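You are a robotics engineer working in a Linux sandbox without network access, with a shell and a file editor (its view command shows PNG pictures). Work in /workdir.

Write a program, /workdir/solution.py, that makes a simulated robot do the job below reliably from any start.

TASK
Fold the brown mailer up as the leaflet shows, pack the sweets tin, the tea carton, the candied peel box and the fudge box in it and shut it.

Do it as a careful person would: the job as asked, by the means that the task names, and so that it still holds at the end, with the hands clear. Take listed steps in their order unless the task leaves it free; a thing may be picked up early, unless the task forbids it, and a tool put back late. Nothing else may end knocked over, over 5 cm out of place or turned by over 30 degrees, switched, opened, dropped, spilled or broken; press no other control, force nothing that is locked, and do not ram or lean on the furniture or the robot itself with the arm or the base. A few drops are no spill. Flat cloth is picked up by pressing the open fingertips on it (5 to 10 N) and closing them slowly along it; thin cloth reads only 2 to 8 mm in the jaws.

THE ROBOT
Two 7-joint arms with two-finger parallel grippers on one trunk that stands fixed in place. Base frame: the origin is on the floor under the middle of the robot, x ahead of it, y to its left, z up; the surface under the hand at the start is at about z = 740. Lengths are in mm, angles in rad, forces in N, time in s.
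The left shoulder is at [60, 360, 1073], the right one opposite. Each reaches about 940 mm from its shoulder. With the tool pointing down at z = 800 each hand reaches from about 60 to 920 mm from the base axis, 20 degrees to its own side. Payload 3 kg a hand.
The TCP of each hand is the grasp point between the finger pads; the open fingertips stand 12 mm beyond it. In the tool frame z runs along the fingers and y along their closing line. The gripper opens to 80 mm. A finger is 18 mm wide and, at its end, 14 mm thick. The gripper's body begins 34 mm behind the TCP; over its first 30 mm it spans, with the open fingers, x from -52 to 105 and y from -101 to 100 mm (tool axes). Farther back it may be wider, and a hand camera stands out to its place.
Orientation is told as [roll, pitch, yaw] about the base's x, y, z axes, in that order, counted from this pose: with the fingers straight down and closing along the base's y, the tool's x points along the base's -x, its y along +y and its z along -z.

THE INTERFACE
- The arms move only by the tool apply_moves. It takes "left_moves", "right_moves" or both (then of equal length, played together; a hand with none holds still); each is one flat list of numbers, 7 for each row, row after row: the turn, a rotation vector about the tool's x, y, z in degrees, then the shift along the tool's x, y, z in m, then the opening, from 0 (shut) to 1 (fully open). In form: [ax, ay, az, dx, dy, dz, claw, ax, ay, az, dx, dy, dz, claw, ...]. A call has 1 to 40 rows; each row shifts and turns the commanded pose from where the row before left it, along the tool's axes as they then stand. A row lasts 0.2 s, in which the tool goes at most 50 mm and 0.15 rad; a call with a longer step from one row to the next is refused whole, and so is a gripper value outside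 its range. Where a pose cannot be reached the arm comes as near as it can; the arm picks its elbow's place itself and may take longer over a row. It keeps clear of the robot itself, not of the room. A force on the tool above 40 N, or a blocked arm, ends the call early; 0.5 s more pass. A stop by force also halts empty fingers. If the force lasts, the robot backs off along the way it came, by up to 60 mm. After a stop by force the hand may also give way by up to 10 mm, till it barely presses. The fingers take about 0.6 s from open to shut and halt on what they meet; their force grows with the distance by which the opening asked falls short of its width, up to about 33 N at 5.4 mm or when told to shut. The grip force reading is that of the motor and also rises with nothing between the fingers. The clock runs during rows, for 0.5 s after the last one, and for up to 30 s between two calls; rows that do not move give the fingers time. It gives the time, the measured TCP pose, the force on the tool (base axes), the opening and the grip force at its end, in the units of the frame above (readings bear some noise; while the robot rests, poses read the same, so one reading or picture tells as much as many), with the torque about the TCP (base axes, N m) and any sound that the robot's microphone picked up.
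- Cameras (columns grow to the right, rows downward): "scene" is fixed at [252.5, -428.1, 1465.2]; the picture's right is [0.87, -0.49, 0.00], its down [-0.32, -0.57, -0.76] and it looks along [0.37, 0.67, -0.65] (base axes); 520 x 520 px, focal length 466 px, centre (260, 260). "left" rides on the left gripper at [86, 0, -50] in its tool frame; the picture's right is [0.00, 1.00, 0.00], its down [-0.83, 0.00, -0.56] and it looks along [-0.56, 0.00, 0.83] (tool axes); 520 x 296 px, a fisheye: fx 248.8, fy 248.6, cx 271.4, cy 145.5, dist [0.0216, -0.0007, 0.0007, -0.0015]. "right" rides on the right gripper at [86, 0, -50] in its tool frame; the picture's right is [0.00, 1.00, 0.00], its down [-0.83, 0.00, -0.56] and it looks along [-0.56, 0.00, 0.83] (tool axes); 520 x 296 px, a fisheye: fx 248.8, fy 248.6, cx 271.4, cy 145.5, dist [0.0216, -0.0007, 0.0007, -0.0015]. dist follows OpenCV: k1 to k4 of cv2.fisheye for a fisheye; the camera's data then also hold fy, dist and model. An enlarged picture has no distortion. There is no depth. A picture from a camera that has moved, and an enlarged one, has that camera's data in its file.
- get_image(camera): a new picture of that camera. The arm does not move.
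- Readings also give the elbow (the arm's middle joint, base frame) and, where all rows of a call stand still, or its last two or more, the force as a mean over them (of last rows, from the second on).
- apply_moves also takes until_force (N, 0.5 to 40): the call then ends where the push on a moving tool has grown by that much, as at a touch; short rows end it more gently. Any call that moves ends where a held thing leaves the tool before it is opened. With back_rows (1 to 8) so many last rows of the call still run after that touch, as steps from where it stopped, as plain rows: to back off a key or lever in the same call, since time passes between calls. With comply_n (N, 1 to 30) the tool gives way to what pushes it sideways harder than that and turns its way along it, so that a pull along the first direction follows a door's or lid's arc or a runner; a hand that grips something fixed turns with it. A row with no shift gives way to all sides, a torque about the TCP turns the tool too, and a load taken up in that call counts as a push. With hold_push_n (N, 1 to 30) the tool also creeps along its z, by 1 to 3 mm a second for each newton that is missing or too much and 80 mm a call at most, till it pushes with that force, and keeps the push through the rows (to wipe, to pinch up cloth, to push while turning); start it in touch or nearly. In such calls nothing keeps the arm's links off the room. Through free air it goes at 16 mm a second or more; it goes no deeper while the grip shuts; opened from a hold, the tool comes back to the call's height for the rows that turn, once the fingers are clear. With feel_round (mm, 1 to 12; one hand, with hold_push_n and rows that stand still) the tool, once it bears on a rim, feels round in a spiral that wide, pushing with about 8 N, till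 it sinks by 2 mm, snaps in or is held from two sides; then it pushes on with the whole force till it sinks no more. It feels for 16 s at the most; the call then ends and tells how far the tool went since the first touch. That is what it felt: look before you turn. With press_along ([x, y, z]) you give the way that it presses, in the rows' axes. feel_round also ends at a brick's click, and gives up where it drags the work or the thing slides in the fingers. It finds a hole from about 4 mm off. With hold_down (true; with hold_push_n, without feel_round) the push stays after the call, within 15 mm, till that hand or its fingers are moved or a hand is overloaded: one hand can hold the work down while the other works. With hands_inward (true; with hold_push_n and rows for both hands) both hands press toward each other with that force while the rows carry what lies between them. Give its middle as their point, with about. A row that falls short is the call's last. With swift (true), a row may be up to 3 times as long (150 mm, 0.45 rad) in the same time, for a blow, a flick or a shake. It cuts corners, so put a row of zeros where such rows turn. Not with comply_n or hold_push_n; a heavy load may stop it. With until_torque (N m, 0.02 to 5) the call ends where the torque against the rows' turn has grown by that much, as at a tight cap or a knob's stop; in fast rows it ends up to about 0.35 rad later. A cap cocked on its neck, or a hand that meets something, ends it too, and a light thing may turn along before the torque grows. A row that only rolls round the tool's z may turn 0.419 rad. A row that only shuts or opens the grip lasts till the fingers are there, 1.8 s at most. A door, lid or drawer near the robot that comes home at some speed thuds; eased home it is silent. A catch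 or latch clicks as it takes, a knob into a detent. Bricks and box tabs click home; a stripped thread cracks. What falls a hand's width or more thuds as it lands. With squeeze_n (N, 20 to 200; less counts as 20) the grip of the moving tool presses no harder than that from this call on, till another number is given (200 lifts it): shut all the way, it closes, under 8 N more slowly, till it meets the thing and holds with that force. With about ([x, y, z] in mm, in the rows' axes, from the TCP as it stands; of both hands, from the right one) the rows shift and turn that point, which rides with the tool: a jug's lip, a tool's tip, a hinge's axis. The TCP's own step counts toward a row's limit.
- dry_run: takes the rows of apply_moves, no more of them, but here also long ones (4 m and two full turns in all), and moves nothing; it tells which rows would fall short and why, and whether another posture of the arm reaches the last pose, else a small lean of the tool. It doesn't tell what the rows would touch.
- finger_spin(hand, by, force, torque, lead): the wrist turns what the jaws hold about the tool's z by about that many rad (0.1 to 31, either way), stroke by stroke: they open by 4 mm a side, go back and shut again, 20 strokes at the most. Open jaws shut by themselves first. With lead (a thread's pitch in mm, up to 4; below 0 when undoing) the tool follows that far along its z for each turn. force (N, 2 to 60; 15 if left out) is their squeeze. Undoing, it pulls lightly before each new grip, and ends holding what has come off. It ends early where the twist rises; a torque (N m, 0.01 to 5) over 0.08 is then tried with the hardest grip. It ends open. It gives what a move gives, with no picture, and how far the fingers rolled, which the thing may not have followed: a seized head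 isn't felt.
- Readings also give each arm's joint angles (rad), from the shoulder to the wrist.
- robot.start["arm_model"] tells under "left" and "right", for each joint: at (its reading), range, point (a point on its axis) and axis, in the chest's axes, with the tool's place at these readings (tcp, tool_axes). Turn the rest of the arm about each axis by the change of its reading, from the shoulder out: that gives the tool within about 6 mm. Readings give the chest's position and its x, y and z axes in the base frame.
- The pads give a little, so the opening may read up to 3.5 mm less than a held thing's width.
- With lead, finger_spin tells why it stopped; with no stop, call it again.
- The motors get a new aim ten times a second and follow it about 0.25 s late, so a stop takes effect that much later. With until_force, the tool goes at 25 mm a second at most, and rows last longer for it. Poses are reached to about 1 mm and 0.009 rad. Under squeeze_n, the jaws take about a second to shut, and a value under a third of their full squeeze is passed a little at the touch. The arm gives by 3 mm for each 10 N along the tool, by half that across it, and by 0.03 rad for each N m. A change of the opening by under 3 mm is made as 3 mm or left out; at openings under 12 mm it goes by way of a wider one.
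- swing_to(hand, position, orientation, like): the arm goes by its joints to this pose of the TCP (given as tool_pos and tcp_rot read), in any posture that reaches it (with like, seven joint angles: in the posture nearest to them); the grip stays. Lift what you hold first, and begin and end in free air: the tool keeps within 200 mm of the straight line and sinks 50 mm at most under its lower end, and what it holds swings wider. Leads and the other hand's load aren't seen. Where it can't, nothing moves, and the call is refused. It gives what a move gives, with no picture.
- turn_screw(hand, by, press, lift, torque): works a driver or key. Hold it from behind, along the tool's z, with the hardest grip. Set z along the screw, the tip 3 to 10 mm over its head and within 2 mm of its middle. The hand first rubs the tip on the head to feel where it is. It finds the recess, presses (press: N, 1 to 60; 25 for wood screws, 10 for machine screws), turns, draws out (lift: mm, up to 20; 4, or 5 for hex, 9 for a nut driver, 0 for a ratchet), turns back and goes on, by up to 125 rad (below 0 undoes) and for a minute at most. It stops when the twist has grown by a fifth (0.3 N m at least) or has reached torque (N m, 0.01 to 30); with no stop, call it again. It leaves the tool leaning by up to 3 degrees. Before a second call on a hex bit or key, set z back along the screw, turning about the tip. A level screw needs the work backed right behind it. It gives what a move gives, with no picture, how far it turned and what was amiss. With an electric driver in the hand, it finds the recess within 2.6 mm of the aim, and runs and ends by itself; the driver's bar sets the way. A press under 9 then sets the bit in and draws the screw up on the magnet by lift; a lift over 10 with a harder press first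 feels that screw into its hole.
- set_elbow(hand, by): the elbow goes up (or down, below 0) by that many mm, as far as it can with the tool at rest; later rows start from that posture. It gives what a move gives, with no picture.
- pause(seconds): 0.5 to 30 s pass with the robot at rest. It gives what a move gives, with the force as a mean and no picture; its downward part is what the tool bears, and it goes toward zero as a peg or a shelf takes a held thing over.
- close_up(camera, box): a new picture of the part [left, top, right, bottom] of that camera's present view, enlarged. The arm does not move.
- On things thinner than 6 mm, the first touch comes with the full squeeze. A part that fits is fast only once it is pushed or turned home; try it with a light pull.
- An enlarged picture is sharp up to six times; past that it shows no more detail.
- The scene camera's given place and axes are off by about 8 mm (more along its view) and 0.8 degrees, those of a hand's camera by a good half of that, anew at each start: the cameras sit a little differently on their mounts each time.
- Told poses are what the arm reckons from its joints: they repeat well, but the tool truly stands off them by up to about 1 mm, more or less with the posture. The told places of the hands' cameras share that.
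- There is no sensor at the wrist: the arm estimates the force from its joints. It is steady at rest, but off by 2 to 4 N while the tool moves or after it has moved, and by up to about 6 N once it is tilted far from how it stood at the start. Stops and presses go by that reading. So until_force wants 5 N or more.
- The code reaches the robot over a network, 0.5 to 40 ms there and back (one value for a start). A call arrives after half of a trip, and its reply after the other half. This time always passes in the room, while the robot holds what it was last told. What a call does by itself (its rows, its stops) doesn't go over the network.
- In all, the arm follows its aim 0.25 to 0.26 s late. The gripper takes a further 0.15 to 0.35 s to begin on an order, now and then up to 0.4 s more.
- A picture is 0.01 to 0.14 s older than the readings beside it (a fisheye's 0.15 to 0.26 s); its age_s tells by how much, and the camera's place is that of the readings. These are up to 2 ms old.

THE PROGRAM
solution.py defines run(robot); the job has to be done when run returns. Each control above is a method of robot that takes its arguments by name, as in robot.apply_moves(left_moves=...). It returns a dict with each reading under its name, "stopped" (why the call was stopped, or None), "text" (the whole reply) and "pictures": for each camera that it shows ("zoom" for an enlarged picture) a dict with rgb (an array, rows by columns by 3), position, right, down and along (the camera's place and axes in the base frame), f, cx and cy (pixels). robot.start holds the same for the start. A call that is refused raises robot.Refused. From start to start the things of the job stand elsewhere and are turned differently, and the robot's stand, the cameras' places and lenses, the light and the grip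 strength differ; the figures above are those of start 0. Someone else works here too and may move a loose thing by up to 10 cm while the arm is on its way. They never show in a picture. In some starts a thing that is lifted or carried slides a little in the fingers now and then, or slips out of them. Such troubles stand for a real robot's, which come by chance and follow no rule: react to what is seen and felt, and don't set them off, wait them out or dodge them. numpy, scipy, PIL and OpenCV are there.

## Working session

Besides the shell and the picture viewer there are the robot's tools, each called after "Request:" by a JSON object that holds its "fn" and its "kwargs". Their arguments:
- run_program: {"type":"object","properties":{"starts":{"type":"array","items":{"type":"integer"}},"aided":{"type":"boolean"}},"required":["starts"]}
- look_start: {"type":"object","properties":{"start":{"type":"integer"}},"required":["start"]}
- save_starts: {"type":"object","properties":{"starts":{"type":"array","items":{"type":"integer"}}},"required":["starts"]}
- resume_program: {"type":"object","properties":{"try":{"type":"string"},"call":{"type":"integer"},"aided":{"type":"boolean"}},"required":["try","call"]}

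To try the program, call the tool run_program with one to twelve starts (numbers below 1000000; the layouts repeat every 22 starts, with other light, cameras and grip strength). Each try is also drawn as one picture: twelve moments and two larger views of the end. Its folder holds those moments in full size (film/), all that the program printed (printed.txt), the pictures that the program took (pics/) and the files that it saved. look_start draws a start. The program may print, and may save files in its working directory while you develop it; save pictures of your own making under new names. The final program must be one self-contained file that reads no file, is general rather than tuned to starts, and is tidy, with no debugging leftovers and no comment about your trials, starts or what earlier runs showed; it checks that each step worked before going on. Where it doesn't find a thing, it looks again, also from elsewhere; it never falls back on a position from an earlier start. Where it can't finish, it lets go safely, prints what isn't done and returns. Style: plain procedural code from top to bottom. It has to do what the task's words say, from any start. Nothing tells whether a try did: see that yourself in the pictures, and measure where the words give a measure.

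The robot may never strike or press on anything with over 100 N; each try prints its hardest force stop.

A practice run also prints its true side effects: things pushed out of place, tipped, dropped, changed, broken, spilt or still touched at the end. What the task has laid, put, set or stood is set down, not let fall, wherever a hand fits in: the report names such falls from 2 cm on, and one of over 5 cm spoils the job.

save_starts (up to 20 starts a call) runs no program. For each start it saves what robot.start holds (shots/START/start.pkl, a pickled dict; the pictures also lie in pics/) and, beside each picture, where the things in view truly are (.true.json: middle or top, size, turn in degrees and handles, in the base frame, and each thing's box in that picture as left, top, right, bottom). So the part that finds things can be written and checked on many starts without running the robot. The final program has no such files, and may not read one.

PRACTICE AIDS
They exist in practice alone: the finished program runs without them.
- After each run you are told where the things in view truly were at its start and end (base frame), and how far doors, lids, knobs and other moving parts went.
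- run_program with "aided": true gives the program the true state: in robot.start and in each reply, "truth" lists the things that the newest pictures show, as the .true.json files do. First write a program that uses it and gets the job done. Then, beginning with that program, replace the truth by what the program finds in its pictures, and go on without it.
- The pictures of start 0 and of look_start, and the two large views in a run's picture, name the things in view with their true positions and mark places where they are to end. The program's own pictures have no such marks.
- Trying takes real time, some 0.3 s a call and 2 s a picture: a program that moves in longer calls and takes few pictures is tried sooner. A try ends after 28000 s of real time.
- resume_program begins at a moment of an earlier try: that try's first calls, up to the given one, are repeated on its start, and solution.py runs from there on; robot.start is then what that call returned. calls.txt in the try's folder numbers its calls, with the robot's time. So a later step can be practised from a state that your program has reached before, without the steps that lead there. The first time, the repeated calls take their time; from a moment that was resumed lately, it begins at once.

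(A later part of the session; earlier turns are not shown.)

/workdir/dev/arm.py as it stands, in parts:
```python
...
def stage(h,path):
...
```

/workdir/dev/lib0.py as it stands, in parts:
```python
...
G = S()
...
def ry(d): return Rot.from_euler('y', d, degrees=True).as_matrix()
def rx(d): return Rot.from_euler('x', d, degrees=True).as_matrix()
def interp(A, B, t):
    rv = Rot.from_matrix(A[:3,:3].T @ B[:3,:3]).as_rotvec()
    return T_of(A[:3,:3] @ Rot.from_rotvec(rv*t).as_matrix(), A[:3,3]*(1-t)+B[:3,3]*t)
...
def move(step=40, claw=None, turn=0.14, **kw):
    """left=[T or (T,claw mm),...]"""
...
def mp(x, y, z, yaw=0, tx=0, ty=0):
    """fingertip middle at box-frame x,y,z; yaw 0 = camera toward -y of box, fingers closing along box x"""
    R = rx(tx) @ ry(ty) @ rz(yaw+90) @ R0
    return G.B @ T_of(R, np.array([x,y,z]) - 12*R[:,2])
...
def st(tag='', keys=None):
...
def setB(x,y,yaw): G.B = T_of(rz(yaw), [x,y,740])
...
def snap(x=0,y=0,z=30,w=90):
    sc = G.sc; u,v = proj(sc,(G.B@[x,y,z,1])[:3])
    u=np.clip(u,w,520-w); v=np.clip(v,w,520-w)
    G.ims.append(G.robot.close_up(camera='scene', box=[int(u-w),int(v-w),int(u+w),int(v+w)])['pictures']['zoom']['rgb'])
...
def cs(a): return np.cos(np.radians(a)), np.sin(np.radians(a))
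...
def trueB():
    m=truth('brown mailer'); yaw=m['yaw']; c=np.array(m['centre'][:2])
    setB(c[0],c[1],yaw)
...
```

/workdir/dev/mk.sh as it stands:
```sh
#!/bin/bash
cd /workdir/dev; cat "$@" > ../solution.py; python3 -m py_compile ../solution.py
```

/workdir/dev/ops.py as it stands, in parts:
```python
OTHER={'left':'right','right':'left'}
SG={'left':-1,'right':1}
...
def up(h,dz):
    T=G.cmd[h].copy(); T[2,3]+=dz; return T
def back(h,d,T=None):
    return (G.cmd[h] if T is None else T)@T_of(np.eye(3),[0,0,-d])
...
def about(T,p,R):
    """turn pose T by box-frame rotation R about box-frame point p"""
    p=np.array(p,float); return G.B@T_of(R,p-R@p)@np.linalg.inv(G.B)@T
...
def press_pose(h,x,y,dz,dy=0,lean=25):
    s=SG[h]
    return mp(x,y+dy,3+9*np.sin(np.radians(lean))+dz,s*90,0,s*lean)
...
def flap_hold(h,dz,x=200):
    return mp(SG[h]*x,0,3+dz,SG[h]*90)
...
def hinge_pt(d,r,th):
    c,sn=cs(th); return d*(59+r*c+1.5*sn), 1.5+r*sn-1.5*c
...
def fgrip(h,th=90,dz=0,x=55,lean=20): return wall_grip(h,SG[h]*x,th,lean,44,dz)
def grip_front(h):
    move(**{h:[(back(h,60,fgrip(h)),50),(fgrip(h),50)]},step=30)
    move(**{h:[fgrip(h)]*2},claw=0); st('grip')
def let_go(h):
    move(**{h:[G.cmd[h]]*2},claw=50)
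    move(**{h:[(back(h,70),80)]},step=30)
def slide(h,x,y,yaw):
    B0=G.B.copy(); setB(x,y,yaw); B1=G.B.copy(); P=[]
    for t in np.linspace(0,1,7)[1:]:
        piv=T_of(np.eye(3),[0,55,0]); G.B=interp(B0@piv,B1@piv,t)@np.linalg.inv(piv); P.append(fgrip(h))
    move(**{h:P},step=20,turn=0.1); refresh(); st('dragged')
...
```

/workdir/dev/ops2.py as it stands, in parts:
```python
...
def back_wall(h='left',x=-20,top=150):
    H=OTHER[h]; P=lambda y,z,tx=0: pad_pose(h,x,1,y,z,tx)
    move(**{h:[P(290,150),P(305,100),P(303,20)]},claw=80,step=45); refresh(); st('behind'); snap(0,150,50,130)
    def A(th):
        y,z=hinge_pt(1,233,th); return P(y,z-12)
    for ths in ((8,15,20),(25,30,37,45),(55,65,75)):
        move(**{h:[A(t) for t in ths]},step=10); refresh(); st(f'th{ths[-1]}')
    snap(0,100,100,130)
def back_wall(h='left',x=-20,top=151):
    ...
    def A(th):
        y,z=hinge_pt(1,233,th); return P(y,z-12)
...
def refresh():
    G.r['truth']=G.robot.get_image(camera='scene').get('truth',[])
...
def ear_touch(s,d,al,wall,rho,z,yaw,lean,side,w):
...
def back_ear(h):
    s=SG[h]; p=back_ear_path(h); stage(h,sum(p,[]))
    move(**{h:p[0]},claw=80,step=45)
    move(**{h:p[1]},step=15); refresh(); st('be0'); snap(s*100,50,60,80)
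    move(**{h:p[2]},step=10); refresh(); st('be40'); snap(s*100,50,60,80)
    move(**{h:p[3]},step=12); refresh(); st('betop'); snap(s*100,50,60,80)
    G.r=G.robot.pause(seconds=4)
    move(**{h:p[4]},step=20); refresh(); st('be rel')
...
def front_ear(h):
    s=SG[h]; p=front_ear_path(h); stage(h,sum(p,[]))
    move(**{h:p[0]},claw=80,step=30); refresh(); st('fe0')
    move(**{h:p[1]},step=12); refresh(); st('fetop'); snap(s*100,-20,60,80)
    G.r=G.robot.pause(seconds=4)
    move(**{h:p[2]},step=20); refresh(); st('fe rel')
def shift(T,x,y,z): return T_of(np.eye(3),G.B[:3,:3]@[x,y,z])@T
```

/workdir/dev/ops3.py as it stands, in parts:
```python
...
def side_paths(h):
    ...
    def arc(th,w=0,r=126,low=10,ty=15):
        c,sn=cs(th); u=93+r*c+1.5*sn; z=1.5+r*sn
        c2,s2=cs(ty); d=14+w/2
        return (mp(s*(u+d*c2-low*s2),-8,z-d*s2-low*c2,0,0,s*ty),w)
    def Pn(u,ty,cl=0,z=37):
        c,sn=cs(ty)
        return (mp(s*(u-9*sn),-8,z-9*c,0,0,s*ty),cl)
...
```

```bash
cd /workdir; cat >> dev/ops3.py <<'EOF'
def front_ear_path(h,top=140):
    s=SG[h]
    def P(al):
        w=np.interp(al,(0,70),(0.1,80))
        return (ear_touch(s,-1,al,np.interp(al,(-45,20,90,top),(86,90,88,84)),np.interp(al,(20,60),(45,42)),30,90,10,10,w),w)
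    return [(back(h,70,P(-48)[0]),0),P(-48)],[P(a) for a in np.linspace(-30,top,11)],[P(a) for a in np.linspace(top-15,70,4)]+[back(h,70,P(70)[0])]
def crease(h='right',top=58):
    H=OTHER[h]
    hold=lambda dz,dy=0: press_pose(H,SG[H]*55,137,dz,dy,18)
    move(**{H:[hold(100),hold(5)]},claw=80,step=40)
    move(**{H:[hold(-5,-2)]},step=3); st('press')
    f=lambda th: about(fgrip(h,np.interp(th,(0,40,60),(90,76,74))),[0,59,1.5],rx(-th))
    move(**{h:[f(t) for t in np.linspace(10,top,6)]},step=15); st('raised')
    G.r=G.robot.pause(seconds=3)
    move(**{h:[f(t) for t in np.linspace(top-10,0,6)]},step=15); st('lowered')
    let_go(h)
    move(**{h:[flap_hold(h,110),flap_hold(h,5)]},step=35)
    move(**{h:flap_hold(h,-5)},step=3); st('hold2')
    move(**{H:[hold(3),press_pose(H,-60,120,50,0,18),press_pose(H,-60,120,130,0,5)]},step=15); refresh(); st('free')
def tgrip(h,th=90,dz=0,pitch=0,lean=25,r=212):
    y,z=hinge_pt(1,r,th); c,s=cs(th)
    return mp(SG[h]*42,y-1.5*s,z+dz,SG[h]*90,th-90+pitch,SG[h]*lean)
def take_tuck(h,th=72):
    p=[back(h,60,tgrip(h,th,0,90-th-8)),tgrip(h,th,0,90-th-8),tgrip(h,th),tgrip(h)]; stage(h,p)
    move(**{h:p[:2]},claw=70,step=30)
    move(**{h:[(tgrip(h,90,0,0),6),(tgrip(h,90,0,0),0),(tgrip(h,90,0,0),0),(tgrip(h,90,0,0),0)]},step=20); refresh(); st('tuck')
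EOF
cat > dev/f4.py <<'EOF'
def main(robot):
    setB(516,138,-93); G.cmd['left']=up('left',-5)
    move(right=up('right',70),left=up('left',100),step=30)
    move(left=mp(-150,90,150,-90),step=45)
    grip_front('right')
    slide('right',500,138,-90); trueB()
    crease()
    back_wall(); trueB()
    back_ear('left'); front_ear('left')
    p=[flap_hold('left',100),flap_hold('left',5)]; stage('left',p)
    move(left=p,claw=80,step=35)
    move(left=flap_hold('left',-5),step=3); st('hold2')
    move(right=up('right',120),step=30)
    back_ear('right'); front_ear('right'); 
    move(right=mp(200,-20,280,90)); refresh(); st('end'); trueB()
    take_tuck('right'); snap(0,0,100,130)
EOF
sh dev/mk.sh lib0.py ops.py ops2.py ops3.py arm.py f4.py; tail -1 runs/056_start4/calls.txt
```

```text
29 43.9 s get_image
```

Request:
{"fn": "resume_program", "kwargs": {"try": "056_start4", "call": 29, "aided": true}}

```text
start 4: the program ran to its end; ended at 184 s after 95 calls; force stops 0; side effects: gift box flap is still touched; gift box left inner is still touched; picture: runs/060_start4/film.png
truly, at the start (base frame, mm): brown mailer middle [512.0, 138.0, 741.0], turned -94.0 degrees; sweets tin middle [727.0, 327.0, 750.0], turned 27.0 degrees; brown mailer inside top [516.0, 138.0, 743.0], turned -94.0 degrees; tea carton middle [656.0, 502.0, 750.0], turned -172.0 degrees; candied peel box middle [506.0, 443.0, 749.0], turned -76.0 degrees; fudge box middle [786.0, 435.0, 750.0], turned 158.0 degrees; brown mailer right outer wall middle [504.0, 13.0, 741.0], turned to -0.0 degrees (shut 90.0, open 0.0); brown mailer right wall top middle [502.0, -21.0, 741.0], turned to 0.0 degrees (shut 90.0, open 0.0); brown mailer right inner wall middle [500.0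, -56.0, 741.0], turned to 0.0 degrees (shut 90.0, open 0.0); brown mailer right back ear middle [594.0, 16.0, 741.0], turned to 0.0 degrees (shut 90.0, open 0.0); brown mailer right front ear middle [416.0, 28.0, 741.0], turned to -0.0 degrees (shut 90.0, open 0.0); brown mailer back wall middle [603.0, 132.0, 741.0], turned to -0.0 degrees (shut 90.0, open 0.0); holder side middle [521.0, -185.0, 766.0], turned -90.0 degrees; holder side middle [567.0, -185.0, 766.0], turned -90.0 degrees; holder side middle [475.0, -185.0, 766.0], turned -90.0 degrees; brown mailer right lid wing middle [685.0, 22.0, 741.0], turned to 0.0 degrees (shut 90.0, open 0.0)
truly, at the end (base frame, mm): brown mailer middle [505.0, 137.0, 742.0], turned -91.0 degrees; sweets tin middle [727.0, 327.0, 750.0], turned 27.0 degrees; brown mailer inside top [509.0, 137.0, 743.0], turned -91.0 degrees; tea carton middle [656.0, 502.0, 750.0], turned -172.0 degrees; candied peel box middle [506.0, 443.0, 749.0], turned -76.0 degrees; fudge box middle [786.0, 435.0, 750.0], turned 158.0 degrees; brown mailer left inner wall middle [508.0, 331.0, 741.0], turned to 0.3 degrees (shut 90.0, open 0.0); brown mailer left wall top middle [508.0, 297.0, 741.0], turned to -0.2 degrees (shut 90.0, open 0.0); brown mailer tuck flap middle [563.0, 136.0, 947.0], turned to -0.5 degrees (shut 90.0, open 0.0); brown mailer left outer wall middle [507.0, 262.0, 742.0], turned to -0.1 degrees (shut 90.0, open 0.0); brown mailer lid middle [564.0, 136.0, 862.0], turned to 1.2 degrees (shut 90.0, open 0.0); brown mailer left front ear middle [470.0, 228.0, 775.0], turned to 87.3 degrees (shut 90.0, open 0.0); brown mailer left back ear middle [540.0, 232.0, 772.0], turned to 76.3 degrees (shut 90.0, open 0.0); brown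 mailer right lid wing middle [562.0, 31.0, 863.0], turned to 0.0 degrees (shut 90.0, open 0.0); brown mailer left lid wing middle [565.0, 241.0, 863.0], turned to 0.4 degrees (shut 90.0, open 0.0); brown mailer back wall middle [565.0, 136.0, 773.0], turned to 89.6 degrees (shut 90.0, open 0.0)
truly, parts that move: brown mailer right outer wall turns from 90 (shut) to 0 (open) degrees: -0 at the start, -0.9 to 0.1 on the way, 0 at the end; brown mailer right wall top turns from 90 (shut) to 0 (open) degrees: 0 at the start, -0.3 to 0.2 on the way, -0.2 at the end; brown mailer right inner wall turns from 90 (shut) to 0 (open) degrees: 0 at the start, -0.1 to 0.5 on the way, 0.2 at the end; brown mailer right back ear turns from 90 (shut) to 0 (open) degrees: 0 at the start, -4 to 129.4 on the way, 73.1 at the end; brown mailer right front ear turns from 90 (shut) to 0 (open) degrees: -0 at the start, -58.1 to 148.9 on the way, 85.2 at the end; brown mailer back wall turns from 90 (shut) to 0 (open) degrees: -0 at the start, -0 to 137.3 on the way, 89.6 at the end; brown mailer right lid wing turns from 90 (shut) to 0 (open) degrees: 0 at the start, 0 to 0 on the way, 0 at the end; brown mailer front wall turns from 90 (shut) to 0 (open) degrees: 137.1 at the start, 75.8 to 156.6 on the way, 83.5 at the end
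0] o79.7/0 |r [200.1   2.4   3.2] F[-2 -1 11] o80.0/0 lbe=76 lfe=-34 rbe=-1 rfe=-31 lwt=1 bw=68 fw=90 M[-1.  0.  2.] -88/0
  swing left cost 1.5 cpu 0.2 t 4.8 dq 0.03 err [ 0.5  0.3 -0.1] 
[fe0] t=127.5 |l [-110.4 -110.3   28.4] F[-1  1  0] o0.0/20 |r [200.1   2.5   3.1] F[-2 -1 11] o80.0/0 lfe=-34 rbe=-1 rfe=-31 fw=90 lwt=1 bw=68 M[-1.  0.  2.] -88/0
[fetop] t=131.4 |l [-65.2 -71.5  21.9] F[-1  3  0] o80.0/0 |r [200.4   3.1   3.3] F[-1 -1 11] o80.0/0 lfe=152 fw=84 rbe=-1 rfe=-31 bw=68 M[1.1 8.  2. ] -91/0
[fe rel] t=138.1 |l [-126.5  -82.3   90.3] F[-1  2  0] o80.0/0 |r [200.4   3.1   3.2] F[ 0 -2 11] o80.0/0 lfe=87 rbe=-1 rfe=-31 bw=68 fw=82 M[1.1 8.  2. ] -91/0
  swing left cost 0.2 cpu 0.1 t 3.2 dq 0.09 err [ 0.2  0.2 -0.4] 
[hold2] t=143.9 |l [-199.6    0.2    2.7] F[-1 -3 12] o80.0/0 |r [200.4   3.1   3.3] F[-1  0 10] o80.0/0 rbe=-1 lfe=87 rfe=-31 lbe=76 bw=68 fw=82 M[1.1 8.  2. ] -91/0
  swing right cost 0.0 cpu 0.3 t 2.0 dq 0.01 err [ 0.1 -0.6 -0.3] 
[be0] t=149.8 |l [-199.6    0.4    2.7] F[-1 -3 13] o80.0/0 |r [105.1  53.8  36.6] F[ 1  1 -2] o80.0/0 rbe=1 bw=68 lfe=87 fw=82 M[1.1 8.  2. ] -91/0
[be40] t=151.9 |l [-199.6    1.1    2.7] F[-2  0 13] o80.0/0 |r [100.2   2.4  44.6] F[ 1  3 -2] o80.0/0 rbe=43 rfe=-31 lfe=87 bw=89 fw=82 M[1.1 7.  2. ] -91/0
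[betop] t=154.8 |l [-199.6    1.2    2.7] F[-2 -1 13] o80.0/0 |r [23.9 10.8 48.1] F[ 0 -1 -2] o80.0/0 rbe=129 fw=82 bw=69 lfe=87 rfe=-31 M[1.1 7.  2. ] -91/0
[be rel] t=161.2 |l [-199.6    1.2    2.7] F[-2  0 12] o80.0/0 |r [105.9 -14.1 102.9] F[-2  0 -2] o80.0/0 rbe=73 rfe=-31 lfe=87 lbe=76 bw=68 fw=82 M[1.1 7.  2. ] -91/0
  swing right cost 0.0 cpu 0.3 t 2.2 dq 0.02 err [-0.5 -0.2  0.5] 
[fe0] t=165.7 |l [-199.6    1.2    2.7] F[-2  0 12] o80.0/0 |r [ 110.5 -110.3   28.7] F[ 0 -1  0] o0.0/16 rfe=-31 lfe=87 lbe=76 fw=82 bw=68 M[1.1 7.  2. ] -91/0
[fetop] t=169.6 |l [-199.5    1.6    2.7] F[-1  0 12] o80.0/0 |r [ 64.9 -71.9  22.6] F[ 0  0 -1] o80.0/0 rfe=149 fw=85 lfe=87 lbe=76 rbe=73 bw=68 M[ 1.2 10.   2. ] -91/0
[fe rel] t=176.3 |l [-199.5    1.6    2.7] F[-2  0 12] o80.0/0 |r [127.7 -83.3  90.4] F[-2 -1 -2] o80.0/0 rfe=85 lfe=87 lbe=76 fw=84 bw=68 M[1.2 9.  2. ] -91/0
[end] t=178.0 |l [-199.5    1.6    2.7] F[-1  0 12] o80.0/0 lfe=87 lbe=76 fw=84 bw=68 M[1.2 9.  2. ] -91/0
  swing right cost 0.1 cpu 0.1 t 2.1 dq 0.00 err [-0.7  0.   0.3] 
[tuck] t=184.2 |l [-200.3  -14.4    2.7] F[-2  0 12] o80.0/0 |r [ 42.5  58.5 213.4] F[-1  1 -2] o2.6/25 tf=-0 l=1 lfe=87 lbe=76 bw=90 fw=84 M[-0.  0.  2.] -91/0
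```

```bash
cd /workdir; cat $(ls -d runs/* | tail -1)/printed.txt | cut -c1-220 | head -32
```

```text
[grip] t=53.2 |l [-149.6   88.9  149.5] F[0 1 1] o80.0/0 |r [ 55.3 -58.9  46.4] F[-2 -1 -2] o2.9/25 rfe=-31 fw=90 lfe=-34 M[0. 0. 2.] -93/0
[dragged] t=55.0 |l [-144.8  112.6  149.5] F[0 1 1] o80.0/0 |r [ 55.6 -58.1  46.2] F[-2 -1 -2] o2.9/25 rfe=-31 fw=90 lfe=-34 M[1. 1. 2.] -90/0
[press] t=58.1 |l [-55. 133.   5.] F[ 0 -1 10] o79.4/0 |r [ 54.5 -59.1  46.3] F[-2 -1 -2] o2.9/24 rfe=-31 fw=90 M[-0.  0.  2.] -90/0
[raised] t=61.0 |l [-54.8 133.8   5.2] F[ 0  0 11] o79.7/0 |r [ 55.4  25.3 135.2] F[ 2 -5  2] o2.9/25 rfe=-31 fw=76 bw=55 l=1 M[ 0. 27. 52.] -90/56
[lowered] t=67.4 |l [-55.1 133.9   4.8] F[1 1 8] o80.0/0 |r [ 54.5 -58.3  47.3] F[0 1 1] o2.9/25 rfe=-31 fw=90 M[-1.  1.  2.] -90/0
[hold2] t=73.5 |l [-55.1 133.9   4.8] F[0 1 8] o80.0/0 |r [199.9   0.2   3.2] F[ 2 -4 14] o80.0/0 rfe=-31 fw=90 M[-1.  0.  2.] -90/0
[free] t=76.9 |l [-60.  118.9 132.6] F[ 1  1 -1] o80.0/0 |r [199.7   0.6   3.2] F[ 2 -3 14] o80.0/0 rfe=-31 bw=7 fw=90 M[-1.  1.  2.] -90/0
[behind] t=80.6 |l [-29.2 307.7   0.8] F[ 0  2 -1] o0.0/20 |r [199.7   0.7   3.2] F[ 1 -3 13] o80.0/0 rfe=-31 l=-1 bw=7 fw=90 M[-1.  1.  2.] -90/0
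[th20] t=82.5 |l [-29.2 284.1  59.3] F[-1  2  0] o0.0/20 |r [199.6   0.4   3.2] F[ 1 -4 13] o80.0/0 rfe=-31 l=2 bw=19 fw=90 M[-1. -3.  1.] -89/0
[th45] t=85.0 |l [-29.3 230.8 148.1] F[0 1 1] o0.0/20 |r [199.4   0.7   3.3] F[ 0 -3 12] o80.0/0 tf=2 rfe=-31 l=8 bw=38 fw=90 M[-1. -3.  2.] -89/0
[th75] t=87.9 |l [-29.6 128.1 206.9] F[ 0  2 -1] o0.0/20 |r [199.4   0.6   3.1] F[ 0 -2 11] o80.0/0 riw=0 tf=4 row=-1 l=12 rfe=-31 bw=64 fw=90 M[-1. -3.  2.] -89/0
[128] t=90.4 |l [-30.1 -56.7 157.8] F[-1  0  2] o0.0/20 |r [199.5   0.6   3.2] F[-2 -1 11] o80.0/0 tf=2 l=8 rfe=-31 bw=121 fw=90 M[-1. -3.  2.] -89/0
[slid] t=92.3 |l [-30.7   4.5  58.3] F[0 0 4] o0.0/19 |r [199.5   0.7   3.1] F[-1 -1 12] o80.0/0 l=4 bw=134 fw=90 rfe=-31 M[-1. -3.  1.] -89/0
[top] t=93.2 |l [-30.5   0.6  54.8] F[0 2 4] o0.0/20 |r [199.5   0.6   3.2] F[-1 -1 11] o80.0/0 l=6 bw=137 fw=90 rbe=-2 lbe=-2 rfe=-31 M[-1. -4.  2.] -89/0
[rel] t=101.1 |l [-29.3 136.8 208. ] F[0 0 1] o0.0/20 |r [199.4   0.7   3.1] F[-1 -2 12] o80.0/0 tf=1 rbe=-1 rfe=-31 l=1 bw=77 fw=90 M[-1. -5.  2.] -89/0
[up] t=102.0 |r [199.4   0.7   3.1] F[-1 -1 10] o80.0/0 tf=1 rbe=-1 rfe=-31 bw=77 fw=90 M[-1. -5.  2.] -89/0
  swing left cost 0.2 cpu 0.3 t 4.2 dq 0.07 err [-0.  -0.2  0.2] 
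[be0] t=109.2 |l [-104.9   54.5   35.7] F[0 1 0] o79.7/0 |r [200.1   2.3   3.1] F[-2 -2 12] o80.0/0 lbe=-1 low=0 lwt=1 rbe=-1 bw=76 M[-1.  0.  2.] -89/0
[be40] t=111.3 |l [-100.2    3.3   44.1] F[-1  2 -2] o80.0/1 |r [200.    2.4   3.2] F[-1 -1 11] o80.0/0 lbe=40 low=0 lwt=1 lfe=-34 rbe=-1 bw=86 fw=90 M[-1. -1.  2.] -88/0
[betop] t=114.2 |l [-24.6  11.7  47.9] F[0 0 0] o80.0/0 |r [200.    2.4   3.2] F[-2 -1 11] o80.0/0 lbe=134 bw=68 fw=90 l=1 rbe=-1 rfe=-31 M[-1. -1.  2.] -88/0
[be rel] t=120.6 |l [-105.   -13.5  102.2] F[2 1 0] o79.7/0 |r [200.1   2.4   3.2] F[-2 -1 11] o80.0/0 lbe=76 lfe=-34 rbe=-1 rfe=-31 lwt=1 bw=68 fw=90 M[-1.  0.  2.] -88/0
  swing left cost 1.5 cpu 0.2 t 4.8 dq 0.03 err [ 0.5  0.3 -0.1] 
[fe0] t=127.5 |l [-110.4 -110.3   28.4] F[-1  1  0] o0.0/20 |r [200.1   2.5   3.1] F[-2 -1 11] o80.0/0 lfe=-34 rbe=-1 rfe=-31 fw=90 lwt=1 bw=68 M[-1.  0.  2.] -88/0
[fetop] t=131.4 |l [-65.2 -71.5  21.9] F[-1  3  0] o80.0/0 |r [200.4   3.1   3.3] F[-1 -1 11] o80.0/0 lfe=152 fw=84 rbe=-1 rfe=-31 bw=68 M[1.1 8.  2. ] -91/0
[fe rel] t=138.1 |l [-126.5  -82.3   90.3] F[-1  2  0] o80.0/0 |r [200.4   3.1   3.2] F[ 0 -2 11] o80.0/0 lfe=87 rbe=-1 rfe=-31 bw=68 fw=82 M[1.1 8.  2. ] -91/0
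  swing left cost 0.2 cpu 0.1 t 3.2 dq 0.09 err [ 0.2  0.2 -0.4] 
[hold2] t=143.9 |l [-199.6    0.2    2.7] F[-1 -3 12] o80.0/0 |r [200.4   3.1   3.3] F[-1  0 10] o80.0/0 rbe=-1 lfe=87 rfe=-31 lbe=76 bw=68 fw=82 M[1.1 8.  2. ] -91/0
  swing right cost 0.0 cpu 0.3 t 2.0 dq 0.01 err [ 0.1 -0.6 -0.3] 
[be0] t=149.8 |l [-199.6    0.4    2.7] F[-1 -3 13] o80.0/0 |r [105.1  53.8  36.6] F[ 1  1 -2] o80.0/0 rbe=1 bw=68 lfe=87 fw=82 M[1.1 8.  2. ] -91/0
[be40] t=151.9 |l [-199.6    1.1    2.7] F[-2  0 13] o80.0/0 |r [100.2   2.4  44.6] F[ 1  3 -2] o80.0/0 rbe=43 rfe=-31 lfe=87 bw=89 fw=82 M[1.1 7.  2. ] -91/0
[betop] t=154.8 |l [-199.6    1.2    2.7] F[-2 -1 13] o80.0/0 |r [23.9 10.8 48.1] F[ 0 -1 -2] o80.0/0 rbe=129 fw=82 bw=69 lfe=87 rfe=-31 M[1.1 7.  2. ] -91/0
[be rel] t=161.2 |l [-199.6    1.2    2.7] F[-2  0 12] o80.0/0 |r [105.9 -14.1 102.9] F[-2  0 -2] o80.0/0 rbe=73 rfe=-31 lfe=87 lbe=76 bw=68 fw=82 M[1.1 7.  2. ] -91/0
```

```bash
cd /workdir; cat >> dev/ops3.py <<'EOF'
def side_wall(h,pics=True):
    H=OTHER[h]; s=SG[h]; A,arc,Pn=side_paths(h)
    hold=tgrip(H)
    def c(tag):
        if pics: refresh()
        st(tag)
    rolled=about(hold,[-s*93,0,0],ry(-s*14))
    stage(h,[A(232,120),A(234,18,ty=15)]+[arc(t) for t in (16,32,50)]+[arc(70,44,ty=8),A(109,88,44),A(64,60,44),Pn(89,8),Pn(89,-14)])
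    move(**{h:[A(232,120),A(232,120),A(234,18,ty=15)],H:[hold,rolled,rolled]},step=30); c('rolled'); snap(0,0,100,130)
    move(**{h:[A(224,20,ty=15),arc(16)],H:[rolled,hold]},step=5); c('engaged')
    move(**{h:[arc(t) for t in (24,32,40)]},step=12); st('40')
    move(**{h:[arc(50,10),arc(60,25),arc(70,44,ty=8),arc(80,44,low=25,ty=0)]},step=12); c('80')
    move(**{h:[A(109,88,44)]},step=12); c('raised')
    move(**{h:[A(98,84,44),A(89,78,44)]},step=5); c('over1')
    move(**{h:[A(80,70,44),A(72,66,44)]},step=5); c('over2'); snap(0,0,100,130)
    move(**{h:[A(64,60,44),A(62,42,44)]},step=6); c('down')
    move(**{h:[A(67.5,27,44)]},step=6); c('down2')
    move(**{h:[Pn(84,-10,30)]*2}); st('a')
    move(**{h:[Pn(88,-10,0)]*4}); c('b')
    for ty in (8,0,-5,-10,-14):
        move(**{h:[Pn(89.5,ty)]*2}); c(f'{ty}')
    move(**{h:[Pn(89.5,-14,30)]*3}); st('open')
    move(**{h:[Pn(89.5,-5,30),A(89.5-15,90,30)]},step=20); c('away'); snap(0,0,100,130)
EOF
cat > dev/f4.py <<'EOF'
def main(robot):
    setB(505,137,-91); G.cmd['right']=tgrip('right'); G.claw['right']=0; G.show=('right',)
    move(left=up('left',120),step=30)
    side_wall('left')
EOF
sh dev/mk.sh lib0.py ops.py ops2.py ops3.py arm.py f4.py; tail -1 runs/060_start4/calls.txt
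```

```text
124 184.2 s close_up
```

Request:
{"fn": "resume_program", "kwargs": {"try": "060_start4", "call": 124, "aided": true}}

```text
start 4: the program ran to its end; ended at 217 s after 39 calls; force stops 0; side effects: gift box flap is still touched; picture: runs/061_start4/film.png
truly, at the start (base frame, mm): brown mailer middle [512.0, 138.0, 741.0], turned -94.0 degrees; sweets tin middle [727.0, 327.0, 750.0], turned 27.0 degrees; brown mailer inside top [516.0, 138.0, 743.0], turned -94.0 degrees; tea carton middle [656.0, 502.0, 750.0], turned -172.0 degrees; candied peel box middle [506.0, 443.0, 749.0], turned -76.0 degrees; fudge box middle [786.0, 435.0, 750.0], turned 158.0 degrees; brown mailer right outer wall middle [504.0, 13.0, 741.0], turned to -0.0 degrees (shut 90.0, open 0.0); brown mailer right wall top middle [502.0, -21.0, 741.0], turned to 0.0 degrees (shut 90.0, open 0.0); brown mailer right inner wall middle [500.0, -56.0, 741.0], turned to 0.0 degrees (shut 90.0, open 0.0); brown mailer right back ear middle [594.0, 16.0, 741.0], turned to 0.0 degrees (shut 90.0, open 0.0); brown mailer right front ear middle [416.0, 28.0, 741.0], turned to -0.0 degrees (shut 90.0, open 0.0); brown mailer back wall middle [603.0, 132.0, 741.0], turned to -0.0 degrees (shut 90.0, open 0.0); holder side middle [521.0, -185.0, 766.0], turned -90.0 degrees; holder side middle [567.0, -185.0, 766.0], turned -90.0 degrees; holder side middle [475.0, -185.0, 766.0], turned -90.0 degrees; brown mailer right lid wing middle [685.0, 22.0, 741.0], turned to 0.0 degrees (shut 90.0, open 0.0)
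truly, at the end (base frame, mm): brown mailer middle [501.0, 138.0, 742.0], turned -91.0 degrees; sweets tin middle [727.0, 327.0, 750.0], turned 27.0 degrees; brown mailer inside top [505.0, 138.0, 743.0], turned -91.0 degrees; tea carton middle [656.0, 502.0, 750.0], turned -172.0 degrees; candied peel box middle [506.0, 443.0, 749.0], turned -76.0 degrees; fudge box middle [786.0, 435.0, 750.0], turned 158.0 degrees; brown mailer left wall top middle [502.0, 228.0, 805.0], turned to 79.6 degrees (shut 90.0, open 0.0); brown mailer tuck flap middle [564.0, 136.0, 947.0], turned to 0.6 degrees (shut 90.0, open 0.0); brown mailer left inner wall middle [502.0, 224.0, 775.0], turned to 99.7 degrees (shut 90.0, open 0.0); brown mailer left outer wall middle [502.0, 231.0, 773.0], turned to 89.6 degrees (shut 90.0, open 0.0); brown mailer left lid wing middle [565.0, 242.0, 863.0], turned to 0.4 degrees (shut 90.0, open 0.0); brown mailer left front ear middle [468.0, 228.0, 773.0], turned to 89.5 degrees (shut 90.0, open 0.0); brown mailer left back ear middle [536.0, 227.0, 773.0], turned to 89.5 degrees (shut 90.0, open 0.0); brown mailer lid middle [563.0, 136.0, 862.0], turned to 1.2 degrees (shut 90.0, open 0.0); brown mailer right lid wing middle [561.0, 31.0, 863.0], turned to 0.0 degrees (shut 90.0, open 0.0); brown mailer front wall middle [440.0, 139.0, 773.0], turned to 87.8 degrees (shut 90.0, open 0.0)
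truly, parts that move: brown mailer right outer wall turns from 90 (shut) to 0 (open) degrees: -0 at the start, -0.9 to 0.1 on the way, 0 at the end; brown mailer right wall top turns from 90 (shut) to 0 (open) degrees: 0 at the start, -0.3 to 0.2 on the way, -0.2 at the end; brown mailer right inner wall turns from 90 (shut) to 0 (open) degrees: 0 at the start, -0.1 to 0.5 on the way, 0.2 at the end; brown mailer right back ear turns from 90 (shut) to 0 (open) degrees: 0 at the start, -4 to 129.4 on the way, 73.1 at the end; brown mailer right front ear turns from 90 (shut) to 0 (open) degrees: -0 at the start, -31 to 148.9 on the way, 85.2 at the end; brown mailer back wall turns from 90 (shut) to 0 (open) degrees: -0 at the start, -0 to 137.3 on the way, 87.6 at the end; brown mailer right lid wing turns from 90 (shut) to 0 (open) degrees: 0 at the start, 0 to 0 on the way, 0 at the end; brown mailer front wall turns from 90 (shut) to 0 (open) degrees: 92 at the start, 75.8 to 92 on the way, 87.8 at the end
t=199.6 |l [-132.1   -8.1   88.1] F[-3  0  2] o44.2/0 |r [ 42.8  59.  215.5] F[1 1 2] o2.6/25 liw=9 lwt=15 low=83 lfe=88 lbe=89 l=4 fw=84 bw=86 M[ 4.1 -4.9  3. ] -91/1
[over1] t=201.3 |l [-111.7   -7.5   79.5] F[-3 -1  4] o43.8/0 |r [ 42.9  59.  215.3] F[2 1 2] o2.6/25 lwt=39 liw=12 low=90 lfe=90 lbe=90 l=4 fw=84 bw=86 M[ 4.1 -4.9  3. ] -91/1
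[over2] t=202.8 |l [-94.9  -7.7  67.1] F[-3  1  3] o43.8/0 |r [ 42.9  59.  215.3] F[2 1 2] o2.6/25 lwt=80 liw=10 low=90 lfe=90 lbe=90 l=4 fw=84 bw=87 M[ 4.1 -4.9  3. ] -91/1
[down] t=204.5 |l [-83.7  -7.8  43.7] F[0 1 4] o44.5/0 |r [ 42.6  58.8 215.2] F[1 1 1] o2.6/24 lwt=91 low=90 liw=43 lfe=90 lbe=90 fw=84 bw=86 l=3 M[ 3.1 -4.9  3. ] -91/1
[down2] t=205.6 |l [-89.8  -8.6  27.5] F[1 1 1] o44.8/1 |r [ 42.1  58.8 213.9] F[0 0 0] o2.6/25 low=90 liw=60 lwt=93 lfe=90 lbe=90 fw=85 bw=87 l=3 M[ 0.1 -6.   2. ] -91/0
[a] t=206.8 |l [-85.9  -7.8  28.4] F[1 2 0] o30.1/2 |r [ 42.1  59.1 213.6] F[-2  0 -1] o2.6/25 liw=62 low=89 lwt=95 lfe=89 lbe=89 tf=1 fw=85 bw=87 l=2 M[-1.9 -6.   2. ] -91/0
[b] t=208.6 |l [-90.7  -7.9  28.7] F[-3  2  3] o11.5/25 |r [ 42.6  59.2 213.9] F[2 1 0] o2.6/25 liw=110 low=90 lwt=70 lfe=90 lbe=90 fw=86 bw=87 l=3 M[ 1.1 -5.   2. ] -91/0
[8] t=209.9 |l [-89.1  -7.9  28.2] F[ 1 -1  2] o10.6/24 |r [ 41.3  59.  214.7] F[-1  0  2] o2.6/25 liw=114 low=90 lwt=66 lfe=90 lbe=90 tf=1 fw=86 bw=87 l=2 M[ 1.1 -6.   2. ] -91/1
[0] t=210.8 |l [-90.7  -7.7  27.8] F[-1  1  0] o9.3/21 |r [ 42.1  59.2 213.7] F[1 1 0] o2.6/24 liw=105 low=90 lwt=75 lfe=90 lbe=90 tf=1 fw=86 bw=87 l=2 M[ 0.1 -5.   2. ] -91/0
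   NOTE ['heard: click, click']
[-5] t=211.7 |l [-91.3  -7.5  27.6] F[-2  2  0] o9.9/22 |r [ 42.4  59.3 213.6] F[ 2 -1 -1] o2.6/25 liw=101 low=90 lwt=80 lfe=90 lbe=90 tf=0 fw=86 bw=87 l=2 M[ 0.1 -5.   2. ] -91/0
[-10] t=212.6 |l [-91.9  -7.8  27.7] F[-2  1  0] o11.2/25 |r [ 42.6  59.3 213.7] F[ 1 -1  0] o2.6/25 liw=101 low=90 lwt=80 lfe=90 lbe=90 tf=0 fw=86 bw=87 l=2 M[ 0.1 -5.   2. ] -91/0
[-14] t=213.5 |l [-92.3  -7.9  27.9] F[-3  1  0] o12.5/25 |r [ 42.7  59.2 214.1] F[1 0 0] o2.6/25 liw=101 low=90 lwt=80 lfe=90 lbe=90 tf=0 fw=86 bw=87 l=2 M[ 0.1 -5.   2. ] -91/0
[open] t=214.8 |l [-91.9  -7.5  28.6] F[-1  1  0] o29.4/0 |r [ 41.6  58.7 213.7] F[-1  1 -2] o2.6/25 liw=100 low=90 lwt=80 lfe=90 lbe=90 tf=0 fw=88 bw=88 l=2 M[-0.9 -5.   2. ] -91/0
[away] t=216.5 |l [-89.9  -8.2  90.4] F[-1  1  1] o29.4/0 |r [ 41.9  58.9 213.6] F[ 0  1 -2] o2.6/25 lwt=80 tf=1 liw=100 low=90 lfe=90 lbe=90 l=1 fw=88 bw=88 M[-0.9 -4.   2. ] -91/0
```

```bash
cd /workdir; cat $(ls -d runs/* | tail -1)/printed.txt | cut -c1-220 | head -12
```

```text
  swing left cost 0.1 cpu 0.3 t 2.8 dq 0.07 err [ 0.2 -0.4 -0.4] 
[rolled] t=191.1 |l [-233.8   -7.7   17.3] F[0 0 1] o0.0/20 |r [ 95.3  58.7 219.6] F[-1  1 -2] o2.6/25 liw=-1 lwt=-1 l=2 low=-3 lbe=76 lfe=87 bw=88 fw=83 M[ 4.1 -3.9 24. ] -91/14
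[engaged] t=194.7 |l [-226.2   -8.    23.2] F[-2  0  0] o0.0/20 |r [ 43.6  59.9 216.2] F[4 0 4] o2.6/24 liw=5 tf=1 lwt=6 l=2 low=10 lbe=76 lfe=87 bw=88 fw=84 M[ 6.1 -3.9  3. ] -91/1
[40] t=196.4 |l [-202.5   -7.5   69.3] F[-1  1  0] o0.0/19 |r [ 43.6  59.9 215.9] F[4 1 3] o2.6/25 liw=12 tf=1 lwt=13 low=26 l=2 lbe=77 lfe=87 bw=87 fw=84 M[ 5.1 -4.9  3. ] -91/1
[80] t=198.5 |l [-153.2   -7.5  101.6] F[-2  2  2] o44.2/0 |r [ 42.9  59.1 215.7] F[2 1 2] o2.6/25 liw=13 lwt=19 low=66 lfe=87 lbe=86 l=4 fw=84 bw=86 M[ 4.1 -4.9  3. ] -91/1
[raised] t=199.6 |l [-132.1   -8.1   88.1] F[-3  0  2] o44.2/0 |r [ 42.8  59.  215.5] F[1 1 2] o2.6/25 liw=9 lwt=15 low=83 lfe=88 lbe=89 l=4 fw=84 bw=86 M[ 4.1 -4.9  3. ] -91/1
[over1] t=201.3 |l [-111.7   -7.5   79.5] F[-3 -1  4] o43.8/0 |r [ 42.9  59.  215.3] F[2 1 2] o2.6/25 lwt=39 liw=12 low=90 lfe=90 lbe=90 l=4 fw=84 bw=86 M[ 4.1 -4.9  3. ] -91/1
[over2] t=202.8 |l [-94.9  -7.7  67.1] F[-3  1  3] o43.8/0 |r [ 42.9  59.  215.3] F[2 1 2] o2.6/25 lwt=80 liw=10 low=90 lfe=90 lbe=90 l=4 fw=84 bw=87 M[ 4.1 -4.9  3. ] -91/1
[down] t=204.5 |l [-83.7  -7.8  43.7] F[0 1 4] o44.5/0 |r [ 42.6  58.8 215.2] F[1 1 1] o2.6/24 lwt=91 low=90 liw=43 lfe=90 lbe=90 fw=84 bw=86 l=3 M[ 3.1 -4.9  3. ] -91/1
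[down2] t=205.6 |l [-89.8  -8.6  27.5] F[1 1 1] o44.8/1 |r [ 42.1  58.8 213.9] F[0 0 0] o2.6/25 low=90 liw=60 lwt=93 lfe=90 lbe=90 fw=85 bw=87 l=3 M[ 0.1 -6.   2. ] -91/0
[a] t=206.8 |l [-85.9  -7.8  28.4] F[1 2 0] o30.1/2 |r [ 42.1  59.1 213.6] F[-2  0 -1] o2.6/25 liw=62 low=89 lwt=95 lfe=89 lbe=89 tf=1 fw=85 bw=87 l=2 M[-1.9 -6.   2. ] -91/0
[b] t=208.6 |l [-90.7  -7.9  28.7] F[-3  2  3] o11.5/25 |r [ 42.6  59.2 213.9] F[2 1 0] o2.6/25 liw=110 low=90 lwt=70 lfe=90 lbe=90 fw=86 bw=87 l=3 M[ 1.1 -5.   2. ] -91/0
```

```bash
cd /workdir; cat >> dev/ops3.py <<'EOF'
def hand_over(h):
    """h takes the tuck from the other hand"""
    H=OTHER[h]; p=[back(h,70,tgrip(h)),tgrip(h)]
    stage(h,p+[about(tgrip(h),[SG[h]*93,0,0],ry(SG[h]*18))])
    move(**{h:p},claw=40,step=30)
    move(**{h:[p[1]]*2},claw=0)
    move(**{H:[G.cmd[H]]*2},claw=40)
    move(**{H:[back(H,70),shift(back(H,70),SG[H]*80,-40,0)]},step=35); refresh(); st('handed')
def side_wall(h,pics=True):
    H=OTHER[h]; s=SG[h]; A,arc,Pn=side_paths(h)
    hold=tgrip(H)
    def c(tag):
        if pics: refresh()
        st(tag)
    def face(u,z,w=0,low=22,ty=15):
        c2,s2=cs(ty); d=14+w/2
        return (mp(s*(u+d*c2-low*s2),-8,z-d*s2-low*c2,0,0,s*ty),w)
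    roll=lambda a: about(hold,[-s*93,0,0],ry(-s*a))
    stage(h,[face(228,170),face(222,90),arc(42),arc(70,44,ty=8),A(109,88,44),A(64,60,44),Pn(89,8),Pn(89,-8)])
    move(**{h:[face(228,170),face(222,90)],H:[roll(18),roll(18)]},step=25); c('rolled'); snap(0,0,100,130)
    move(**{h:[face(207,90)]},step=8); c('touch')
    move(**{h:[face(199,88),face(186,86)],H:[roll(9),hold]},step=10); c('engaged')
    move(**{h:[arc(50,10,low=16),arc(60,25),arc(70,44,ty=8),arc(80,44,low=25,ty=0)]},step=12); c('80')
    move(**{h:[A(109,88,44)]},step=12); c('raised')
    move(**{h:[A(98,84,44),A(89,78,44),A(80,70,44),A(72,66,44)]},step=6); c('over2'); snap(0,0,100,130)
    move(**{h:[A(64,60,44),A(62,42,44),A(67.5,27,44)]},step=8); c('down2')
    move(**{h:[Pn(84,-10,30)]*2+[Pn(88,-10,0)]*4}); c('b')
    for ty in (8,0,-5,-10):
        move(**{h:[Pn(89.5,ty)]*2}); c(f'{ty}')
    move(**{h:[Pn(89.5,-10,30)]*3}); st('open')
    move(**{h:[Pn(89.5,-5,30),A(89.5-15,90,30)]},step=20); c('away'); snap(0,0,100,130)
EOF
cat > dev/f4.py <<'EOF'
def main(robot):
    setB(505,137,-91); G.cmd['right']=tgrip('right'); G.claw['right']=0; G.show=('right','left')
    move(left=mp(-200,-20,200),step=40)
    hand_over('left')
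    side_wall('right')
EOF
sh dev/mk.sh lib0.py ops.py ops2.py ops3.py arm.py f4.py; tail -1 runs/061_start4/calls.txt
```

```text
163 216.6 s close_up
```

Request:
{"fn": "resume_program", "kwargs": {"try": "061_start4", "call": 163, "aided": true}}

```text
start 4: the program ran to its end; ended at 252 s after 39 calls; force stops 0; side effects: gift box flap is still touched; picture: runs/062_start4/film.png
truly, at the start (base frame, mm): brown mailer middle [512.0, 138.0, 741.0], turned -94.0 degrees; sweets tin middle [727.0, 327.0, 750.0], turned 27.0 degrees; brown mailer inside top [516.0, 138.0, 743.0], turned -94.0 degrees; tea carton middle [656.0, 502.0, 750.0], turned -172.0 degrees; candied peel box middle [506.0, 443.0, 749.0], turned -76.0 degrees; fudge box middle [786.0, 435.0, 750.0], turned 158.0 degrees; brown mailer right outer wall middle [504.0, 13.0, 741.0], turned to -0.0 degrees (shut 90.0, open 0.0); brown mailer right wall top middle [502.0, -21.0, 741.0], turned to 0.0 degrees (shut 90.0, open 0.0); brown mailer right inner wall middle [500.0, -56.0, 741.0], turned to 0.0 degrees (shut 90.0, open 0.0); brown mailer right back ear middle [594.0, 16.0, 741.0], turned to 0.0 degrees (shut 90.0, open 0.0); brown mailer right front ear middle [416.0, 28.0, 741.0], turned to -0.0 degrees (shut 90.0, open 0.0); brown mailer back wall middle [603.0, 132.0, 741.0], turned to -0.0 degrees (shut 90.0, open 0.0); holder side middle [521.0, -185.0, 766.0], turned -90.0 degrees; holder side middle [567.0, -185.0, 766.0], turned -90.0 degrees; holder side middle [475.0, -185.0, 766.0], turned -90.0 degrees; brown mailer right lid wing middle [685.0, 22.0, 741.0], turned to 0.0 degrees (shut 90.0, open 0.0)
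truly, at the end (base frame, mm): brown mailer middle [504.0, 138.0, 742.0], turned -91.0 degrees; sweets tin middle [727.0, 327.0, 750.0], turned 27.0 degrees; brown mailer inside top [508.0, 137.0, 743.0], turned -91.0 degrees; tea carton middle [656.0, 502.0, 750.0], turned -172.0 degrees; candied peel box middle [506.0, 443.0, 749.0], turned -76.0 degrees; fudge box middle [786.0, 435.0, 750.0], turned 158.0 degrees; brown mailer right wall top middle [502.0, 47.0, 805.0], turned to 80.1 degrees (shut 90.0, open 0.0); brown mailer tuck flap middle [565.0, 136.0, 947.0], turned to 0.8 degrees (shut 90.0, open 0.0); brown mailer right inner wall middle [502.0, 51.0, 775.0], turned to 99.1 degrees (shut 90.0, open 0.0); brown mailer right outer wall middle [502.0, 44.0, 773.0], turned to 89.6 degrees (shut 90.0, open 0.0); brown mailer right lid wing middle [562.0, 31.0, 863.0], turned to 0.0 degrees (shut 90.0, open 0.0); brown mailer right front ear middle [469.0, 48.0, 772.0], turned to 89.5 degrees (shut 90.0, open 0.0); brown mailer lid middle [564.0, 136.0, 862.0], turned to 0.3 degrees (shut 90.0, open 0.0); brown mailer left lid wing middle [566.0, 242.0, 863.0], turned to 0.4 degrees (shut 90.0, open 0.0); brown mailer front wall middle [444.0, 139.0, 773.0], turned to 89.1 degrees (shut 90.0, open 0.0); brown mailer back wall middle [563.0, 136.0, 773.0], turned to 89.1 degrees (shut 90.0, open 0.0)
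truly, parts that move: brown mailer right outer wall turns from 90 (shut) to 0 (open) degrees: -0 at the start, -0 to 90.4 on the way, 89.6 at the end; brown mailer right wall top turns from 90 (shut) to 0 (open) degrees: 0 at the start, 0 to 99.4 on the way, 80.1 at the end; brown mailer right inner wall turns from 90 (shut) to 0 (open) degrees: 0 at the start, 0 to 113.3 on the way, 99.1 at the end; brown mailer right back ear turns from 90 (shut) to 0 (open) degrees: 0 at the start, 0 to 90 on the way, 89.5 at the end; brown mailer right front ear turns from 90 (shut) to 0 (open) degrees: -0 at the start, -0 to 90 on the way, 89.5 at the end; brown mailer back wall turns from 90 (shut) to 0 (open) degrees: -0 at the start, -0 to 89.6 on the way, 89.1 at the end; brown mailer right lid wing turns from 90 (shut) to 0 (open) degrees: 0 at the start, 0 to 0 on the way, 0 at the end; brown mailer left inner wall turns from 90 (shut) to 0 (open) degrees: 0.3 at the start, -0.6 to 114.1 on the way, 99.7 at the end
 dq 0.06 err [ 0.3  0.2 -0.3] 
[rolled] t=232.1 |l [-110.2   58.8  219.3] F[2 0 3] o2.6/25 |r [229.9  -8.2  65.2] F[-2  0 -1] o0.0/20 tf=1 rwt=0 l=1 rbe=73 bw=89 M[-5.9 -4.1 30. ] -91/18
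[touch] t=233.0 |l [-111.5   59.2  219.2] F[0 0 2] o2.6/25 |r [215.7  -8.2  65.8] F[3 0 1] o0.0/20 tf=1 rwt=1 row=2 l=1 rbe=73 bw=89 M[-9.9 -3.2 29. ] -91/17
[engaged] t=235.1 |l [-43.6  60.4 216.6] F[-4  1  7] o2.6/24 |r [194.4  -7.9  61.5] F[3 0 0] o0.0/19 riw=14 tf=2 rwt=21 row=21 l=3 rbe=74 rfe=85 bw=86 fw=88 M[-7.9 -5.1  4. ] -91/1
[80] t=237.2 |l [-42.   59.6 214.9] F[-1  1  4] o2.6/24 |r [152.6  -7.4 101.9] F[ 1 -1  2] o44.2/0 riw=12 tf=2 rwt=25 row=62 rfe=87 rbe=86 l=1 lwt=80 bw=87 fw=88 M[-3.9 -5.1  2. ] -91/1
[raised] t=238.3 |l [-42.1  59.6 214.8] F[0 0 4] o2.6/25 |r [130.7  -8.2  87.9] F[1 0 1] o44.2/0 riw=7 rwt=18 tf=2 row=82 rfe=89 rbe=89 l=1 fw=88 bw=87 M[-2.9 -5.1  2. ] -91/1
[over2] t=240.7 |l [-42.3  59.6 214.6] F[-1  1  4] o2.6/25 |r [94.3 -7.4 67.4] F[ 2 -1  5] o44.2/0 rwt=82 riw=8 row=90 tf=1 rfe=90 rbe=90 l=1 fw=88 bw=88 M[-3.9 -5.1  2. ] -92/1
[down2] t=242.6 |l [-41.5  59.2 213.5] F[2 0 1] o2.6/25 |r [88.9 -7.8 28.1] F[-2  0  4] o44.8/1 row=90 riw=54 rwt=99 rfe=90 rbe=90 tf=2 fw=88 bw=88 l=1 M[ 0.1 -5.   2. ] -91/0
[b] t=244.5 |l [-42.9  59.7 213.2] F[-1  0  0] o2.6/25 |r [90.  -7.2 29.9] F[1 0 4] o11.2/26 riw=108 row=90 rwt=72 rfe=90 rbe=90 tf=1 fw=88 bw=87 l=2 M[-1.9 -4.   2. ] -91/0
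[8] t=245.8 |l [-41.4  59.4 214. ] F[ 2 -1  2] o2.6/25 |r [88.5 -8.3 29.3] F[-4  1  3] o10.6/24 riw=113 row=90 rwt=67 rfe=90 rbe=90 tf=2 fw=88 bw=87 l=1 M[-0.9 -5.   2. ] -91/0
[0] t=246.7 |l [-41.9  59.5 213.5] F[ 1  0 -1] o2.6/25 |r [89.6 -8.1 28.7] F[ 0 -1  4] o9.3/25 riw=102 row=90 rwt=78 rfe=90 rbe=90 tf=2 fw=88 bw=88 l=1 M[-0.9 -5.   2. ] -91/0
   NOTE ['heard: click, click']
[-5] t=247.6 |l [-41.9  59.6 213.6] F[ 0  0 -1] o2.6/25 |r [90.2 -8.2 28.6] F[ 1 -2  2] o9.9/25 riw=100 row=90 rwt=80 rfe=90 rbe=90 tf=2 fw=88 bw=88 l=1 M[-0.9 -5.   2. ] -91/0
[-10] t=248.6 |l [-42.   59.6 213.6] F[-1  0 -1] o2.6/25 |r [91.1 -7.9 28.7] F[1 0 1] o11.2/25 riw=100 row=90 rwt=80 rfe=90 rbe=90 tf=2 fw=88 bw=88 l=1 M[ 0.1 -4.   2. ] -91/0
[open] t=250.1 |l [-41.6  59.7 213.3] F[ 1  1 -2] o2.6/25 |r [91.  -7.9 28.5] F[-1 -1  1] o30.4/0 riw=99 row=90 rwt=80 rfe=90 rbe=90 tf=1 fw=89 bw=89 l=0 M[ 0. -2.  2.] -91/0
[away] t=251.6 |l [-41.8  59.5 213.4] F[ 1  1 -1] o2.6/25 |r [89.2 -7.6 90.3] F[-1  0 -4] o30.4/0 rwt=80 tf=1 riw=99 row=90 rfe=90 rbe=90 fw=89 bw=89 M[-1. -1.  2.] -91/0
```

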